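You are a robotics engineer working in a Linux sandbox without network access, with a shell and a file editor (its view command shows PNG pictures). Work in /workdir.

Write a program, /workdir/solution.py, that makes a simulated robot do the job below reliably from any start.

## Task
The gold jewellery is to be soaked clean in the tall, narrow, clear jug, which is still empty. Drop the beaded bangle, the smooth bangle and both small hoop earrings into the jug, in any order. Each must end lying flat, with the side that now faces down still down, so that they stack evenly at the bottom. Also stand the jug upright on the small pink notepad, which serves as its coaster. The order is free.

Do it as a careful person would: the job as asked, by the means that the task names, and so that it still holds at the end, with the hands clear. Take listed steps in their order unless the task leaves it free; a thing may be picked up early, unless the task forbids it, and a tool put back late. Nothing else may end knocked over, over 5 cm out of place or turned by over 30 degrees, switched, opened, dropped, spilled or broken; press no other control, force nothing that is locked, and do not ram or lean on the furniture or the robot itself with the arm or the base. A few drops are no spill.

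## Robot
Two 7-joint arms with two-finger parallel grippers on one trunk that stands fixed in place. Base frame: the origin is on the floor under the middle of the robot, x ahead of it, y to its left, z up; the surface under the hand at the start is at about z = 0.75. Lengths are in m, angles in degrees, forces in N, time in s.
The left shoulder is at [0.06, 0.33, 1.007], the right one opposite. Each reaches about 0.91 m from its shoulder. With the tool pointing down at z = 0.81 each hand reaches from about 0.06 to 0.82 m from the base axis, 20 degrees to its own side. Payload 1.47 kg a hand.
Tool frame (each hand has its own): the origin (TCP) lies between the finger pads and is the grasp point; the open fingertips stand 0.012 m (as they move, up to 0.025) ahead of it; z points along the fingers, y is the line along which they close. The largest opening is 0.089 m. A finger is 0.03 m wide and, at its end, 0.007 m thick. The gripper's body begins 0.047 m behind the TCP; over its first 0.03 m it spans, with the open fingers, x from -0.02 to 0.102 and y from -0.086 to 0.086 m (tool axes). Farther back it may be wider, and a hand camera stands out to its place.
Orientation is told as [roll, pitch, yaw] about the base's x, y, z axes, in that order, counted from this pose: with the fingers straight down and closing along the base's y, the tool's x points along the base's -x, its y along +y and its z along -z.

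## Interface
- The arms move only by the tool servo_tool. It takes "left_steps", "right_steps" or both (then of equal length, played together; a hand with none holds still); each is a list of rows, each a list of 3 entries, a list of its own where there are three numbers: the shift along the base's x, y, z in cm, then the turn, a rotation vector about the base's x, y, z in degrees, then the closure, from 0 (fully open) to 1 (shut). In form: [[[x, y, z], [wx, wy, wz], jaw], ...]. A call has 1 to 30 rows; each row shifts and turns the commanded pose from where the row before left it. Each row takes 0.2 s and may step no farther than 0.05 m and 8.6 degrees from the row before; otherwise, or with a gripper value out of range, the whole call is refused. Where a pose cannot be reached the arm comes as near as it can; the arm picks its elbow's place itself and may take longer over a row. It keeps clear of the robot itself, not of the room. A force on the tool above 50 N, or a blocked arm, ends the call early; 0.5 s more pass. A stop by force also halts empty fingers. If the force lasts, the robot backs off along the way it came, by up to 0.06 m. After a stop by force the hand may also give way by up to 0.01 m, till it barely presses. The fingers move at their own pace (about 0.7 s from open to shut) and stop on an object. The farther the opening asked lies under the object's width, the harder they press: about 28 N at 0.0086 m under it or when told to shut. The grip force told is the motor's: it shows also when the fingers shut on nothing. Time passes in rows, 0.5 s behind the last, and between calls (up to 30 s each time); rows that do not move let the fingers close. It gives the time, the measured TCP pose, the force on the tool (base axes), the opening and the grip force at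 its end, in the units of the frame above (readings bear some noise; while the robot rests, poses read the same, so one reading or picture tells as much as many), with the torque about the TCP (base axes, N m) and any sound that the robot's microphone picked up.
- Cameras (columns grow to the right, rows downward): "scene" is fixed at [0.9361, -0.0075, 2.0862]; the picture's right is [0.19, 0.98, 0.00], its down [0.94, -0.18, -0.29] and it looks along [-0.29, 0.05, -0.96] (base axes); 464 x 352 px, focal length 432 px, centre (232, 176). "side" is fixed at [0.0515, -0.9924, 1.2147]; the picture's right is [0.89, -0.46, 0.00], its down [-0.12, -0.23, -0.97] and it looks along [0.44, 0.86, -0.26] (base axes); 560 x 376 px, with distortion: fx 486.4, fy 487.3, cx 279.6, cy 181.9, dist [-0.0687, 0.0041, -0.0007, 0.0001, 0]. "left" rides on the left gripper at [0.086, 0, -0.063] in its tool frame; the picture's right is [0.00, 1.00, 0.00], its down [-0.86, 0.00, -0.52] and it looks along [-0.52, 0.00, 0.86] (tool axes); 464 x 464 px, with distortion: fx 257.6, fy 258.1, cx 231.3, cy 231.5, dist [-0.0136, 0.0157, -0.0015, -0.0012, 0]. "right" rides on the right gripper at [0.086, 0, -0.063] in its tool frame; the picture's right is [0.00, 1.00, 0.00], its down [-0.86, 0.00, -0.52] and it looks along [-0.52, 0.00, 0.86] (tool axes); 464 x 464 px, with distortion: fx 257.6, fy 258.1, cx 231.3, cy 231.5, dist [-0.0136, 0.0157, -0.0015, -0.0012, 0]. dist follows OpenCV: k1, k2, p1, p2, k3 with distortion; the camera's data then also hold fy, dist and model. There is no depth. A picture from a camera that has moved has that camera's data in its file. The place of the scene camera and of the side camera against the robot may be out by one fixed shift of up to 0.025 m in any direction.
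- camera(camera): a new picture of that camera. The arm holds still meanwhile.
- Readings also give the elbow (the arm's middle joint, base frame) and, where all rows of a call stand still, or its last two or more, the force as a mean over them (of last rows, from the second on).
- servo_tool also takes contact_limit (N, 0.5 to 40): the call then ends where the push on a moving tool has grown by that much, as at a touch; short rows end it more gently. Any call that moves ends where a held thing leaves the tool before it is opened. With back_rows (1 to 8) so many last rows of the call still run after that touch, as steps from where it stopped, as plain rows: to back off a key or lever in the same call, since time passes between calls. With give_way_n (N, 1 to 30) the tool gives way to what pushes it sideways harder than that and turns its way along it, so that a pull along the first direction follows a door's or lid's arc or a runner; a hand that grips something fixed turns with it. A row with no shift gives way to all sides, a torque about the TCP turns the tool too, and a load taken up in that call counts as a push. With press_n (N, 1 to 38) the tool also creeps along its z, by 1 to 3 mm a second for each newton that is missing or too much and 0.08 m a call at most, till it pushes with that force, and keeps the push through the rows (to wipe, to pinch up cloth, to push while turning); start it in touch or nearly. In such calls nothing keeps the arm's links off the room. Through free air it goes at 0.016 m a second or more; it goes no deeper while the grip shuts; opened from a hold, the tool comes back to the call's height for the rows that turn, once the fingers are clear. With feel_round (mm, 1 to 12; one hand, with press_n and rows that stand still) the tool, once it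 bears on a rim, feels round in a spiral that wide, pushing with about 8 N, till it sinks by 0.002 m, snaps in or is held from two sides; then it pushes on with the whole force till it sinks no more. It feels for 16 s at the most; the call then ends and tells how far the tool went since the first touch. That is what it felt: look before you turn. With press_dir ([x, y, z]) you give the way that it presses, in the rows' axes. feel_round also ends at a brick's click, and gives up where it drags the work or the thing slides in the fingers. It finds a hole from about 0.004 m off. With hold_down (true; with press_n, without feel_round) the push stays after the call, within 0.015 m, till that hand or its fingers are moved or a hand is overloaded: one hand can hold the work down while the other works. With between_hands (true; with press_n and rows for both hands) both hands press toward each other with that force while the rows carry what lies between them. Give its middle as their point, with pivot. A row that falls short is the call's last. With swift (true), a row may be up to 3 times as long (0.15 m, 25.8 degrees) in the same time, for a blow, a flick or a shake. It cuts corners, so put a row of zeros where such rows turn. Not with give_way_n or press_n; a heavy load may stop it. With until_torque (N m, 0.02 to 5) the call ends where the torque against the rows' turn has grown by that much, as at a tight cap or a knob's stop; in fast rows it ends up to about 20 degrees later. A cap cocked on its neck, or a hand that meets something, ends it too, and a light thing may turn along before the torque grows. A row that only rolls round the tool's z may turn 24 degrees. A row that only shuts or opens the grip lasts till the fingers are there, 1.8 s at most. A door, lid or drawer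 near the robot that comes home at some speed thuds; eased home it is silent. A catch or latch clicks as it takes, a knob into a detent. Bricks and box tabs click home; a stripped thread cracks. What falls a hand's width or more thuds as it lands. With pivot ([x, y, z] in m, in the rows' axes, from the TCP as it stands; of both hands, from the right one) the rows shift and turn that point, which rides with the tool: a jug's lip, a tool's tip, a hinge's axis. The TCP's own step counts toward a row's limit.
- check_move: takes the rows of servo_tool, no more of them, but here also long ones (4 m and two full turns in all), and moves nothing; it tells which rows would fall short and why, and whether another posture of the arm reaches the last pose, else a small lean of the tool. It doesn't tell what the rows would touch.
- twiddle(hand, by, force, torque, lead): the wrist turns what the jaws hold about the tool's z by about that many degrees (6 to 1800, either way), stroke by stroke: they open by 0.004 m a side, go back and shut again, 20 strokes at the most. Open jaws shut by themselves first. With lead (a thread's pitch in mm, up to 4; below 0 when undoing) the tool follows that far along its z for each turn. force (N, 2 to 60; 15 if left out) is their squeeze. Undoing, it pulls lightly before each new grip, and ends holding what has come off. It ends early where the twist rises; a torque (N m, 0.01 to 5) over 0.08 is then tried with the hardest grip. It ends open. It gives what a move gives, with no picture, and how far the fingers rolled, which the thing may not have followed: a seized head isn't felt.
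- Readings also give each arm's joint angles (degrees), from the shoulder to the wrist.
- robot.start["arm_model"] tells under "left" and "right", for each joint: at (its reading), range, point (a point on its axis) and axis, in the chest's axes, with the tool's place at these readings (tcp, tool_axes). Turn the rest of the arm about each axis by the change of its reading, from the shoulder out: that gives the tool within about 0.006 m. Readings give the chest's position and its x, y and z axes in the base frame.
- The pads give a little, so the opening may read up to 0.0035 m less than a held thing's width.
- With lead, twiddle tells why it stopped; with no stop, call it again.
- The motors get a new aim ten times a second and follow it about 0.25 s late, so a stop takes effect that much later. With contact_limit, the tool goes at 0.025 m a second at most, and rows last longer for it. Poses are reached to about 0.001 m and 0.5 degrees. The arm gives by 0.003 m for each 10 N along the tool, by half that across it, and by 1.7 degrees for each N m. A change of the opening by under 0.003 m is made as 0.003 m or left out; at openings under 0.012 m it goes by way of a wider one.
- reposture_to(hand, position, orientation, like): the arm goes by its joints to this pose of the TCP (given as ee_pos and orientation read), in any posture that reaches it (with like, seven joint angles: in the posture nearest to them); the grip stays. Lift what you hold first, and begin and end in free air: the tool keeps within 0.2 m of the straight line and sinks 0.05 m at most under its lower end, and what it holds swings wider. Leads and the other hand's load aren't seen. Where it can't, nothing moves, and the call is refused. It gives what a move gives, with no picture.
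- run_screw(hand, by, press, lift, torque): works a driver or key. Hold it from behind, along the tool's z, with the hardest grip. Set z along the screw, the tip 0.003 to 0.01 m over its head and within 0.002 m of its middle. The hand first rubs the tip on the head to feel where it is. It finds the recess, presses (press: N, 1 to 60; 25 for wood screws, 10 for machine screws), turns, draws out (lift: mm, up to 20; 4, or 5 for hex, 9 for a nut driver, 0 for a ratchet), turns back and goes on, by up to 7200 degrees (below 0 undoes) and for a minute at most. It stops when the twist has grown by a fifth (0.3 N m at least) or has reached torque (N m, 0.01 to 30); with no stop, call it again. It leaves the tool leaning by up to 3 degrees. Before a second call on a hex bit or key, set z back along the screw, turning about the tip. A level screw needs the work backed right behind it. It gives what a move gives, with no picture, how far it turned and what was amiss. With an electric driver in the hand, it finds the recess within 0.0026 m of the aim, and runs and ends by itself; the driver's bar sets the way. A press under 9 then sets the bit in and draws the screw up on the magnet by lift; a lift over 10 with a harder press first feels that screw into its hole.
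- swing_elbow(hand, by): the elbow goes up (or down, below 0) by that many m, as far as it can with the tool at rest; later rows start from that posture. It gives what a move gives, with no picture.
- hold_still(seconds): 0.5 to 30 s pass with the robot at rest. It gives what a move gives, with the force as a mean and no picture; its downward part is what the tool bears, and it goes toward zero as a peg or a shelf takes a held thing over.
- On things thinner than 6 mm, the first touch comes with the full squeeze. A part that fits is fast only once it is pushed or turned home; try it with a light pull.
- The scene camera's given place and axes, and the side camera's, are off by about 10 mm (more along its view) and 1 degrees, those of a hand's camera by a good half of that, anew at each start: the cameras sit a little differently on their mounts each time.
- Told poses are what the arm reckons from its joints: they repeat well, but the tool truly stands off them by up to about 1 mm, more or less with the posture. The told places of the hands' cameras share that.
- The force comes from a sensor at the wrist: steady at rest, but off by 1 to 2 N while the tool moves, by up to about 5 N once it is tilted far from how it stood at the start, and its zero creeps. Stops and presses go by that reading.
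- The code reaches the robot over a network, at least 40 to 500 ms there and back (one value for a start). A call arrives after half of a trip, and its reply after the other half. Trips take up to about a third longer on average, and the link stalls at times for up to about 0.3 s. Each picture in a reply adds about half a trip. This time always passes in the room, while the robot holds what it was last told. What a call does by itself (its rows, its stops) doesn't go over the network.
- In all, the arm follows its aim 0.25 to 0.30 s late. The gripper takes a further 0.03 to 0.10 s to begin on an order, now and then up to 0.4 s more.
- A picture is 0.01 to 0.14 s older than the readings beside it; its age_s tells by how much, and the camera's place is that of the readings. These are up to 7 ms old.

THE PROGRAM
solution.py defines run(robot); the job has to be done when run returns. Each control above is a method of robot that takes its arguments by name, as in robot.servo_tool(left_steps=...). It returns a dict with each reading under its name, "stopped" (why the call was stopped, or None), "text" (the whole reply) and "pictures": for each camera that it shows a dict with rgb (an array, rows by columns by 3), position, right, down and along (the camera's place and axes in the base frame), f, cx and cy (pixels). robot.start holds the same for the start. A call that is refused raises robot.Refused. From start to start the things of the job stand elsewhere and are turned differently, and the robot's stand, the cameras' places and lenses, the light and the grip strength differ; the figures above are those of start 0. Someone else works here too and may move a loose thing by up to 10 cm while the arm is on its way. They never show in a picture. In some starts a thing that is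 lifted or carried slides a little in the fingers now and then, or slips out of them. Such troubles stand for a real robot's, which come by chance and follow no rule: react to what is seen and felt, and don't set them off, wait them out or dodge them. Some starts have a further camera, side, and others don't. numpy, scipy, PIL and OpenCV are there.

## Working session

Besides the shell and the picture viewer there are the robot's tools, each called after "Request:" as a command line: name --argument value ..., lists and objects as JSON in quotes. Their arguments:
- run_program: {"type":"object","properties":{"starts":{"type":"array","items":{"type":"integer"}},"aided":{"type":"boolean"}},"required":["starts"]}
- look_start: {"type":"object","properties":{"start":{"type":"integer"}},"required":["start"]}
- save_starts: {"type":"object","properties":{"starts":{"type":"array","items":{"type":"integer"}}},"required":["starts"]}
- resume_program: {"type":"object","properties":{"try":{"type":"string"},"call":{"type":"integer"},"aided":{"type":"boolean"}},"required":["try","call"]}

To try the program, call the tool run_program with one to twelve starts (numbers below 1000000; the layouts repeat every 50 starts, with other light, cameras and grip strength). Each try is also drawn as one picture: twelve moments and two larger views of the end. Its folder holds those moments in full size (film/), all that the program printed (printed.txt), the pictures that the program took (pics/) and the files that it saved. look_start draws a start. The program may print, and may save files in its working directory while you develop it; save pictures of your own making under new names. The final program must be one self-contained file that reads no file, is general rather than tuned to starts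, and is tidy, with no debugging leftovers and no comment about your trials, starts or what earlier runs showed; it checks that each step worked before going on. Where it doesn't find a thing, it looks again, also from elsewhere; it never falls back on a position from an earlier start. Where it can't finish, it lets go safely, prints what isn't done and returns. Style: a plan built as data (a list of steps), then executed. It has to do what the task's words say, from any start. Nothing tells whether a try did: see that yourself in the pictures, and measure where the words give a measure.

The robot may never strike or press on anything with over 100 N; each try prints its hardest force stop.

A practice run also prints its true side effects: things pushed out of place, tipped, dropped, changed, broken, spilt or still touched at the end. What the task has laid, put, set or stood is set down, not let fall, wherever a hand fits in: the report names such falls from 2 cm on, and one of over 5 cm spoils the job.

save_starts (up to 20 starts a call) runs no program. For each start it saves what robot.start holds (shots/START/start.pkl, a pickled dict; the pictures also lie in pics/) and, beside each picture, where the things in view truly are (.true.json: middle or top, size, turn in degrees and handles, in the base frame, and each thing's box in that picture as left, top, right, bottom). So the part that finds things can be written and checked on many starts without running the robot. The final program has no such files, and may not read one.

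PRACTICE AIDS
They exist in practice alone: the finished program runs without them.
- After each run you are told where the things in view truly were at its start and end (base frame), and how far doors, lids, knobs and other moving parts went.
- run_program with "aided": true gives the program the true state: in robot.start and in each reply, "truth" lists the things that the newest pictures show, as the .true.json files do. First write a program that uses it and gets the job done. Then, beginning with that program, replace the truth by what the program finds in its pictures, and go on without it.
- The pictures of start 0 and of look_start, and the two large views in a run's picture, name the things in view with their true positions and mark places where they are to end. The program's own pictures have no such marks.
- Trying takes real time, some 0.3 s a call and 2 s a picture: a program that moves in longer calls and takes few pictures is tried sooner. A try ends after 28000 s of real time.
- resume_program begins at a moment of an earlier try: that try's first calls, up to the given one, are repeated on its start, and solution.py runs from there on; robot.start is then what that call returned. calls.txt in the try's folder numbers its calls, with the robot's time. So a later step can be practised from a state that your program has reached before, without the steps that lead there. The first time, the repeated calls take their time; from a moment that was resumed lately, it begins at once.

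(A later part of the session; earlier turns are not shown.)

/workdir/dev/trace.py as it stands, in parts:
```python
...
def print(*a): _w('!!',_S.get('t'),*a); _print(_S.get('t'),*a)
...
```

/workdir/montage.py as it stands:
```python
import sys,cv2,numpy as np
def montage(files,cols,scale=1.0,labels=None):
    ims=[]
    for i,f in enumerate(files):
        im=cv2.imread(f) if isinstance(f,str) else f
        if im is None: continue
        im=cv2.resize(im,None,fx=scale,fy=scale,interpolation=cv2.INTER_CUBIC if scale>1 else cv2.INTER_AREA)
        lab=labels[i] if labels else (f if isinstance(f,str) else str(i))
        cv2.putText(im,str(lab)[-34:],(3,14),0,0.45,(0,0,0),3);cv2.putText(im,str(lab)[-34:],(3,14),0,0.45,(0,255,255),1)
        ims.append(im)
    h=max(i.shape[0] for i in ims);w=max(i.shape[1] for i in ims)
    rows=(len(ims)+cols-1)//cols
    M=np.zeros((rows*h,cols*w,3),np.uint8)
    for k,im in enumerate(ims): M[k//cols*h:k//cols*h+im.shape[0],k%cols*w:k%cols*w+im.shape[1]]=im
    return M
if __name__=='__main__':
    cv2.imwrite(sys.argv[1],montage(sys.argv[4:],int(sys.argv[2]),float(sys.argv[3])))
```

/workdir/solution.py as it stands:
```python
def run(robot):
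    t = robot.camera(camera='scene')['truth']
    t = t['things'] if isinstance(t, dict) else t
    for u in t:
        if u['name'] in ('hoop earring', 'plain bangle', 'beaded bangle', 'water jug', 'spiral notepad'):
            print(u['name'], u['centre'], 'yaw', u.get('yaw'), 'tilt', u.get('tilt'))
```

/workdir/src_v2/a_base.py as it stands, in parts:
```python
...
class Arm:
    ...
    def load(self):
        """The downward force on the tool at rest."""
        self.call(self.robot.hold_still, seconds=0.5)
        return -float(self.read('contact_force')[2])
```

Request:
resume_program --try "052_start41" --call 173 --aided true

```text
start 41: the program ran to its end; ended at 274 s after 1 calls; force stops 0; side effects: none; picture: runs/057_start41/film.png
truly, at the start (base frame, m): beaded bangle middle [0.511, 0.284, 0.755], turned 76.0 degrees; jug top [0.611, -0.095, 0.758], turned -155.0 degrees; plain bangle middle [0.339, 0.312, 0.753], turned 18.0 degrees; hoop earring middle [0.566, 0.159, 0.752], turned 145.0 degrees; hoop earring middle [0.419, 0.347, 0.752], turned 90.0 degrees; water jug middle [0.589, -0.105, 0.855], turned -155.0 degrees; spiral notepad middle [0.822, -0.097, 0.754], turned -49.0 degrees; trinket dish middle [0.593, 0.415, 0.759], turned 0.0 degrees; scented candle middle [0.718, 0.297, 0.806], turned -40.0 degrees
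truly, at the end (base frame, m): beaded bangle middle [0.826, -0.092, 0.777], turned 77.0 degrees; jug top [0.827, -0.092, 0.767], turned -138.0 degrees; plain bangle middle [0.825, -0.092, 0.785], turned 7.0 degrees; hoop earring middle [0.808, -0.073, 0.769], turned 142.0 degrees; hoop earring middle [0.844, -0.12, 0.769], turned -72.0 degrees; water jug middle [0.809, -0.108, 0.864], turned -138.0 degrees; spiral notepad middle [0.822, -0.097, 0.754], turned -49.0 degrees; green pen middle [0.463, -0.514, 0.763], turned -1.0 degrees; notebook cover middle [0.44, -0.423, 0.757], turned to 0.0 degrees (shut 178.0, open 0.0); open notebook middle [0.44, -0.575, 0.755], turned 0.0 degrees; ribbon marker middle [0.305, -0.496, 0.733]
truly, parts that move: notebook cover turns from 178 (shut) to 0 (open) degrees: 0 at the start, 0 to 0 on the way, 0 at the end
beaded bangle [0.826, -0.092, 0.777] yaw 77.0 tilt 0
plain bangle [0.825, -0.092, 0.785] yaw 7.0 tilt 0
hoop earring [0.808, -0.073, 0.769] yaw 142.0 tilt 0
hoop earring [0.844, -0.12, 0.769] yaw -72.0 tilt 0
water jug [0.809, -0.108, 0.864] yaw -138.0 tilt 0
spiral notepad [0.822, -0.097, 0.754] yaw -49.0 tilt 0
```

Request:
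resume_program --try "052_start42" --call 171 --aided true

```text
start 42: the program ran to its end; ended at 264 s after 1 calls; force stops 0; side effects: none; picture: runs/058_start42/film.png
truly, at the start (base frame, m): beaded bangle middle [0.672, 0.325, 0.755], turned 0.0 degrees; jug top [0.561, 0.007, 0.758], turned -135.0 degrees; plain bangle middle [0.494, 0.316, 0.753], turned 108.0 degrees; hoop earring middle [0.707, 0.196, 0.752], turned -172.0 degrees; hoop earring middle [0.478, 0.151, 0.752], turned -124.0 degrees; water jug middle [0.544, -0.01, 0.855], turned -135.0 degrees; spiral notepad middle [0.857, 0.083, 0.754], turned 123.0 degrees; trinket dish middle [0.693, 0.415, 0.759], turned 0.0 degrees; notebook cover middle [0.54, -0.423, 0.757], turned to 0.0 degrees (shut 178.0, open 0.0)
truly, at the end (base frame, m): beaded bangle middle [0.854, 0.086, 0.777], turned 17.0 degrees; jug top [0.855, 0.086, 0.767], turned -128.0 degrees; plain bangle middle [0.854, 0.086, 0.785], turned 124.0 degrees; hoop earring middle [0.832, 0.078, 0.769], turned -159.0 degrees; hoop earring middle [0.88, 0.094, 0.769], turned 20.0 degrees; water jug middle [0.84, 0.066, 0.864], turned -128.0 degrees; spiral notepad middle [0.857, 0.083, 0.754], turned 122.0 degrees; ribbon marker middle [0.405, -0.496, 0.733]; green pen middle [0.563, -0.514, 0.763], turned -1.0 degrees; notebook cover middle [0.54, -0.423, 0.757], turned to 0.0 degrees (shut 178.0, open 0.0); open notebook middle [0.54, -0.575, 0.755], turned 0.0 degrees
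truly, parts that move: notebook cover turns from 178 (shut) to 0 (open) degrees: 0 at the start, 0 to 0 on the way, 0 at the end
beaded bangle [0.854, 0.086, 0.777] yaw 17.0 tilt 0
plain bangle [0.854, 0.086, 0.785] yaw 124.0 tilt 0
hoop earring [0.832, 0.078, 0.769] yaw -159.0 tilt 0
hoop earring [0.88, 0.094, 0.769] yaw 20.0 tilt 0
water jug [0.84, 0.066, 0.864] yaw -128.0 tilt 0
spiral notepad [0.857, 0.083, 0.754] yaw 122.0 tilt 0
```

Request:
resume_program --try "052_start44" --call 145 --aided true

```text
start 44: the program ran to its end; ended at 218 s after 1 calls; force stops 0; side effects: none; picture: runs/059_start44/film.png
truly, at the start (base frame, m): beaded bangle middle [0.603, 0.183, 0.755], turned -135.0 degrees; jug top [0.54, 0.007, 0.758], turned -41.0 degrees; plain bangle middle [0.571, 0.302, 0.753], turned -18.0 degrees; hoop earring middle [0.702, 0.222, 0.752], turned 62.0 degrees; hoop earring middle [0.439, 0.236, 0.752], turned 123.0 degrees; water jug middle [0.558, -0.009, 0.855], turned -41.0 degrees; spiral notepad middle [0.752, 0.039, 0.754], turned 76.0 degrees
truly, at the end (base frame, m): beaded bangle middle [0.756, 0.038, 0.777], turned 145.0 degrees; jug top [0.755, 0.039, 0.767], turned -126.0 degrees; plain bangle middle [0.755, 0.038, 0.785], turned -98.0 degrees; hoop earring middle [0.778, 0.026, 0.769], turned -28.0 degrees; hoop earring middle [0.722, 0.047, 0.769], turned 166.0 degrees; water jug middle [0.74, 0.019, 0.864], turned -126.0 degrees; spiral notepad middle [0.752, 0.039, 0.754], turned 76.0 degrees; ribbon marker middle [0.405, -0.546, 0.733]; notebook cover middle [0.54, -0.473, 0.757], turned to 0.0 degrees (shut 178.0, open 0.0); green pen middle [0.563, -0.564, 0.763], turned -1.0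 degrees
truly, parts that move: notebook cover turns from 178 (shut) to 0 (open) degrees: 0 at the start, 0 to 0 on the way, 0 at the end
beaded bangle [0.756, 0.038, 0.777] yaw 145.0 tilt 0
plain bangle [0.755, 0.038, 0.785] yaw -98.0 tilt 0
hoop earring [0.778, 0.026, 0.769] yaw -28.0 tilt 0
hoop earring [0.722, 0.047, 0.769] yaw 166.0 tilt 0
water jug [0.74, 0.019, 0.864] yaw -126.0 tilt 0
spiral notepad [0.752, 0.039, 0.754] yaw 76.0 tilt 0
```

Request:
resume_program --try "052_start46" --call 172 --aided true

```text
start 46: the program ran to its end; ended at 265 s after 1 calls; force stops 0; side effects: none; picture: runs/060_start46/film.png
truly, at the start (base frame, m): beaded bangle middle [0.672, 0.275, 0.755], turned 0.0 degrees; jug top [0.526, -0.057, 0.758], turned 82.0 degrees; plain bangle middle [0.458, 0.308, 0.753], turned -161.0 degrees; hoop earring middle [0.66, 0.144, 0.752], turned 89.0 degrees; hoop earring middle [0.555, 0.138, 0.752], turned -92.0 degrees; water jug middle [0.529, -0.033, 0.855], turned 82.0 degrees; spiral notepad middle [0.743, -0.103, 0.754], turned 84.0 degrees; trinket dish middle [0.693, 0.365, 0.759], turned 0.0 degrees; scented candle middle [0.818, 0.247, 0.806], turned -40.0 degrees; notebook cover middle [0.54, -0.473, 0.757], turned to 0.0 degrees (shut 178.0, open 0.0)
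truly, at the end (base frame, m): beaded bangle middle [0.745, -0.104, 0.777], turned -7.0 degrees; jug top [0.747, -0.104, 0.767], turned -137.0 degrees; plain bangle middle [0.745, -0.104, 0.785], turned -155.0 degrees; hoop earring middle [0.756, -0.079, 0.769], turned 66.0 degrees; hoop earring middle [0.735, -0.131, 0.769], turned -117.0 degrees; water jug middle [0.729, -0.12, 0.864], turned -137.0 degrees; spiral notepad middle [0.743, -0.103, 0.754], turned 84.0 degrees; ribbon marker middle [0.405, -0.546, 0.733]; notebook cover middle [0.54, -0.473, 0.757], turned to 0.0 degrees (shut 178.0, open 0.0); green pen middle [0.563, -0.564, 0.763], turned -1.0 degrees
truly, parts that move: notebook cover turns from 178 (shut) to 0 (open) degrees: 0 at the start, 0 to 0 on the way, 0 at the end
beaded bangle [0.745, -0.104, 0.777] yaw -7.0 tilt 0
plain bangle [0.745, -0.104, 0.785] yaw -155.0 tilt 0
hoop earring [0.756, -0.079, 0.769] yaw 66.0 tilt 0
hoop earring [0.735, -0.131, 0.769] yaw -117.0 tilt 0
water jug [0.729, -0.12, 0.864] yaw -137.0 tilt 0
spiral notepad [0.743, -0.103, 0.754] yaw 84.0 tilt 0
```

Request:
resume_program --try "052_start48" --call 175 --aided true

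```text
start 48: the program ran to its end; ended at 294 s after 1 calls; force stops 0; side effects: none; picture: runs/061_start48/film.png
truly, at the start (base frame, m): beaded bangle middle [0.672, 0.275, 0.755], turned 0.0 degrees; plain bangle middle [0.497, 0.293, 0.753], turned 72.0 degrees; hoop earring middle [0.727, 0.25, 0.752], turned 0.0 degrees; hoop earring middle [0.499, 0.144, 0.752], turned -23.0 degrees; water jug middle [0.641, 0.09, 0.855], turned 81.0 degrees; spiral notepad middle [0.898, -0.176, 0.754], turned -41.0 degrees; trinket dish middle [0.693, 0.365, 0.759], turned 0.0 degrees
truly, at the end (base frame, m): beaded bangle middle [0.9, -0.172, 0.777], turned -21.0 degrees; jug top [0.899, -0.173, 0.767], turned -145.0 degrees; plain bangle middle [0.9, -0.173, 0.785], turned 58.0 degrees; hoop earring middle [0.927, -0.175, 0.769], turned -2.0 degrees; hoop earring middle [0.868, -0.166, 0.769], turned 173.0 degrees; water jug middle [0.879, -0.187, 0.864], turned -145.0 degrees; spiral notepad middle [0.898, -0.176, 0.754], turned -41.0 degrees; ribbon marker middle [0.405, -0.546, 0.733]; notebook cover middle [0.54, -0.473, 0.757], turned to 0.0 degrees (shut 178.0, open 0.0); green pen middle [0.563, -0.564, 0.763], turned -1.0 degrees
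truly, parts that move: notebook cover turns from 178 (shut) to 0 (open) degrees: 0 at the start, 0 to 0 on the way, 0 at the end; jewellery box lid turns from 0 (shut) to 105 (open) degrees: -0 at the start, -0 to -0 on the way, -0 at the end
beaded bangle [0.9, -0.172, 0.777] yaw -21.0 tilt 0
plain bangle [0.9, -0.173, 0.785] yaw 58.0 tilt 0
hoop earring [0.927, -0.175, 0.769] yaw -2.0 tilt 0
hoop earring [0.868, -0.166, 0.769] yaw 173.0 tilt 0
water jug [0.879, -0.187, 0.864] yaw -145.0 tilt 0
spiral notepad [0.898, -0.176, 0.754] yaw -41.0 tilt 0
```

Request:
resume_program --try "052_start49" --call 157 --aided true

```text
start 49: the program ran to its end; ended at 242 s after 1 calls; force stops 0; side effects: none; picture: runs/062_start49/film.png
truly, at the start (base frame, m): beaded bangle middle [0.583, 0.201, 0.755], turned 178.0 degrees; jug top [0.604, -0.021, 0.758], turned -62.0 degrees; plain bangle middle [0.411, 0.318, 0.753], turned 100.0 degrees; hoop earring middle [0.699, 0.101, 0.752], turned -53.0 degrees; hoop earring middle [0.482, 0.151, 0.752], turned -21.0 degrees; water jug middle [0.615, -0.042, 0.855], turned -62.0 degrees; spiral notepad middle [0.917, -0.143, 0.754], turned 72.0 degrees; trinket dish middle [0.643, 0.365, 0.759], turned 0.0 degrees; scented candle middle [0.768, 0.247, 0.806], turned -40.0 degrees; notebook cover middle [0.49, -0.473, 0.757], turned to 0.0 degrees (shut 178.0, open 0.0)
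truly, at the end (base frame, m): beaded bangle middle [0.919, -0.142, 0.777], turned 105.0 degrees; jug top [0.918, -0.141, 0.767], turned -143.0 degrees; plain bangle middle [0.919, -0.143, 0.785], turned 26.0 degrees; hoop earring middle [0.893, -0.147, 0.769], turned -170.0 degrees; hoop earring middle [0.951, -0.133, 0.769], turned 15.0 degrees; water jug middle [0.899, -0.156, 0.864], turned -143.0 degrees; spiral notepad middle [0.917, -0.143, 0.754], turned 72.0 degrees; notebook cover middle [0.49, -0.473, 0.757], turned to 0.0 degrees (shut 178.0, open 0.0); ribbon marker middle [0.355, -0.546, 0.733]; green pen middle [0.513, -0.564, 0.763], turned -1.0 degrees; open notebook middle [0.49, -0.625, 0.755], turned 0.0 degrees
truly, parts that move: notebook cover turns from 178 (shut) to 0 (open) degrees: 0 at the start, 0 to 0 on the way, 0 at the end
beaded bangle [0.919, -0.142, 0.777] yaw 105.0 tilt 0
plain bangle [0.919, -0.143, 0.785] yaw 26.0 tilt 0
hoop earring [0.893, -0.147, 0.769] yaw -170.0 tilt 0
hoop earring [0.951, -0.133, 0.769] yaw 15.0 tilt 0
water jug [0.899, -0.156, 0.864] yaw -143.0 tilt 0
spiral notepad [0.917, -0.143, 0.754] yaw 72.0 tilt 0
```

```bash
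cd /workdir && cp dev/final_v2.py solution.py && md5sum solution.py runs/052_start40/solution.py
```

```text
72df5c965ee02c811a1191a669f538cb  solution.py
72df5c965ee02c811a1191a669f538cb  runs/052_start40/solution.py
```

```bash
cd /workdir && for s in 43 47; do echo "== $s"; python3 - $s <<'E'
import sys,glob,json
s=sys.argv[1]
out=[]
for f in sorted(glob.glob(f'runs/052_start{s}/pics/*_left.json')):
    d=json.load(open(f)); out.append(f"{f[-13:-10]}:{d['position'][2]:.2f}")
print(' '.join(out))
E
done; awk '$2>120 && $2<215 {printf "%s:%s:%s ",$1,$2,substr($4,1,3)}' runs/052_start47/calls.txt
```

```text
== 43
000:1.15 004:1.40 007:1.20 010:1.20 013:1.15 018:1.09 022:0.86 034:0.85 038:1.08 041:1.05 043:1.05 048:1.15 053:1.10 057:0.87 089:0.86 096:1.15 099:1.40 102:1.20 104:1.20 107:1.15 111:1.10 115:0.87 126:0.86 130:1.09 133:1.06 137:1.15 142:1.09 146:0.85 157:0.84 160:1.08 162:1.04 167:1.15 171:1.10 183:1.40 185:1.20 188:1.20 190:1.15 194:1.09 198:0.85 214:0.85 217:1.08 219:1.05 224:1.15
== 47
000:1.11 006:1.40 009:1.20 012:1.20 015:1.15 020:1.09 024:0.86 034:0.85 038:1.08 040:1.05 042:1.05 048:1.15 053:1.09 057:0.86 067:0.85 071:1.08 073:1.05 078:1.15 083:1.09 087:0.85 096:0.84 100:1.08 102:1.04 107:1.15 112:1.09 116:0.85 140:1.15 143:1.40 146:1.20 148:1.20 151:1.15 155:1.09 159:0.86 177:0.85 181:1.08 183:1.05 187:1.15
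67:121.4:ser 68:121.7:cam 69:123.3:ser 70:126.8:ser 71:127.8:ser 72:129.7:ser 73:130.9:ser 74:132.2:ser 75:133.4:ser 76:133.7:cam 77:136.2:ser 78:138.7:rep 79:139.0:cam 80:141.8:ser 81:142.1:cam 82:143.6:ser 83:144.9:ser 84:147.1:rep 85:147.3:cam 86:149.2:ser 87:151.8:rep 88:153.8:ser 89:154.1:cam 90:156.2:ser 91:160.6:ser 92:160.9:cam 93:162.6:ser 94:165.9:ser 95:166.9:ser 96:168.7:ser 97:169.9:ser 98:171.2:ser 99:173.2:ser 100:174.4:ser 101:175.7:ser 102:177.4:ser 103:178.7:ser 104:179.9:ser 105:181.7:ser 106:182.9:ser 107:185.6:ser 108:186.4:ser 109:188.2:ser 110:189.4:ser 111:191.8:ser 112:193.7:rep 113:194.0:cam 114:195.7:ser 115:197.6:rep 116:197.9:cam 117:203.2:rep 118:203.4:cam 119:210.1:rep 120:210.5:cam 
```

```bash
cd /workdir && python3 montage.py m.png 4 0.62 runs/052_start43/pics/057_left.png runs/052_start43/pics/089_left.png runs/052_start47/pics/116_left.png runs/052_start47/pics/159_left.png && cmp solution.py runs/052_start49/solution.py && echo same
```

```text
same
```

View /workdir/m.png

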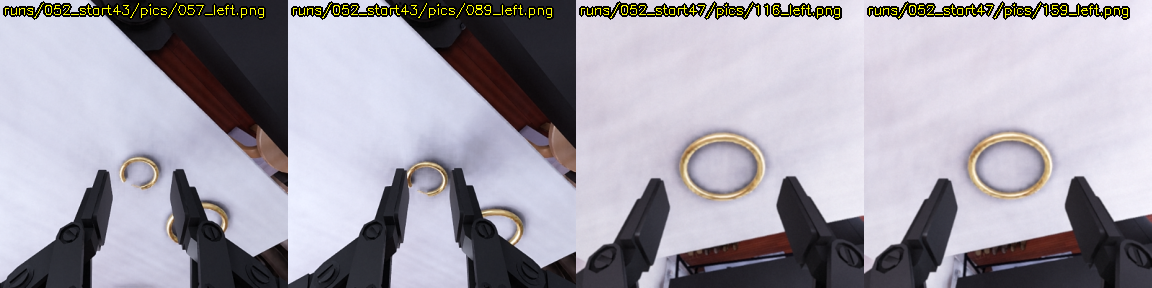

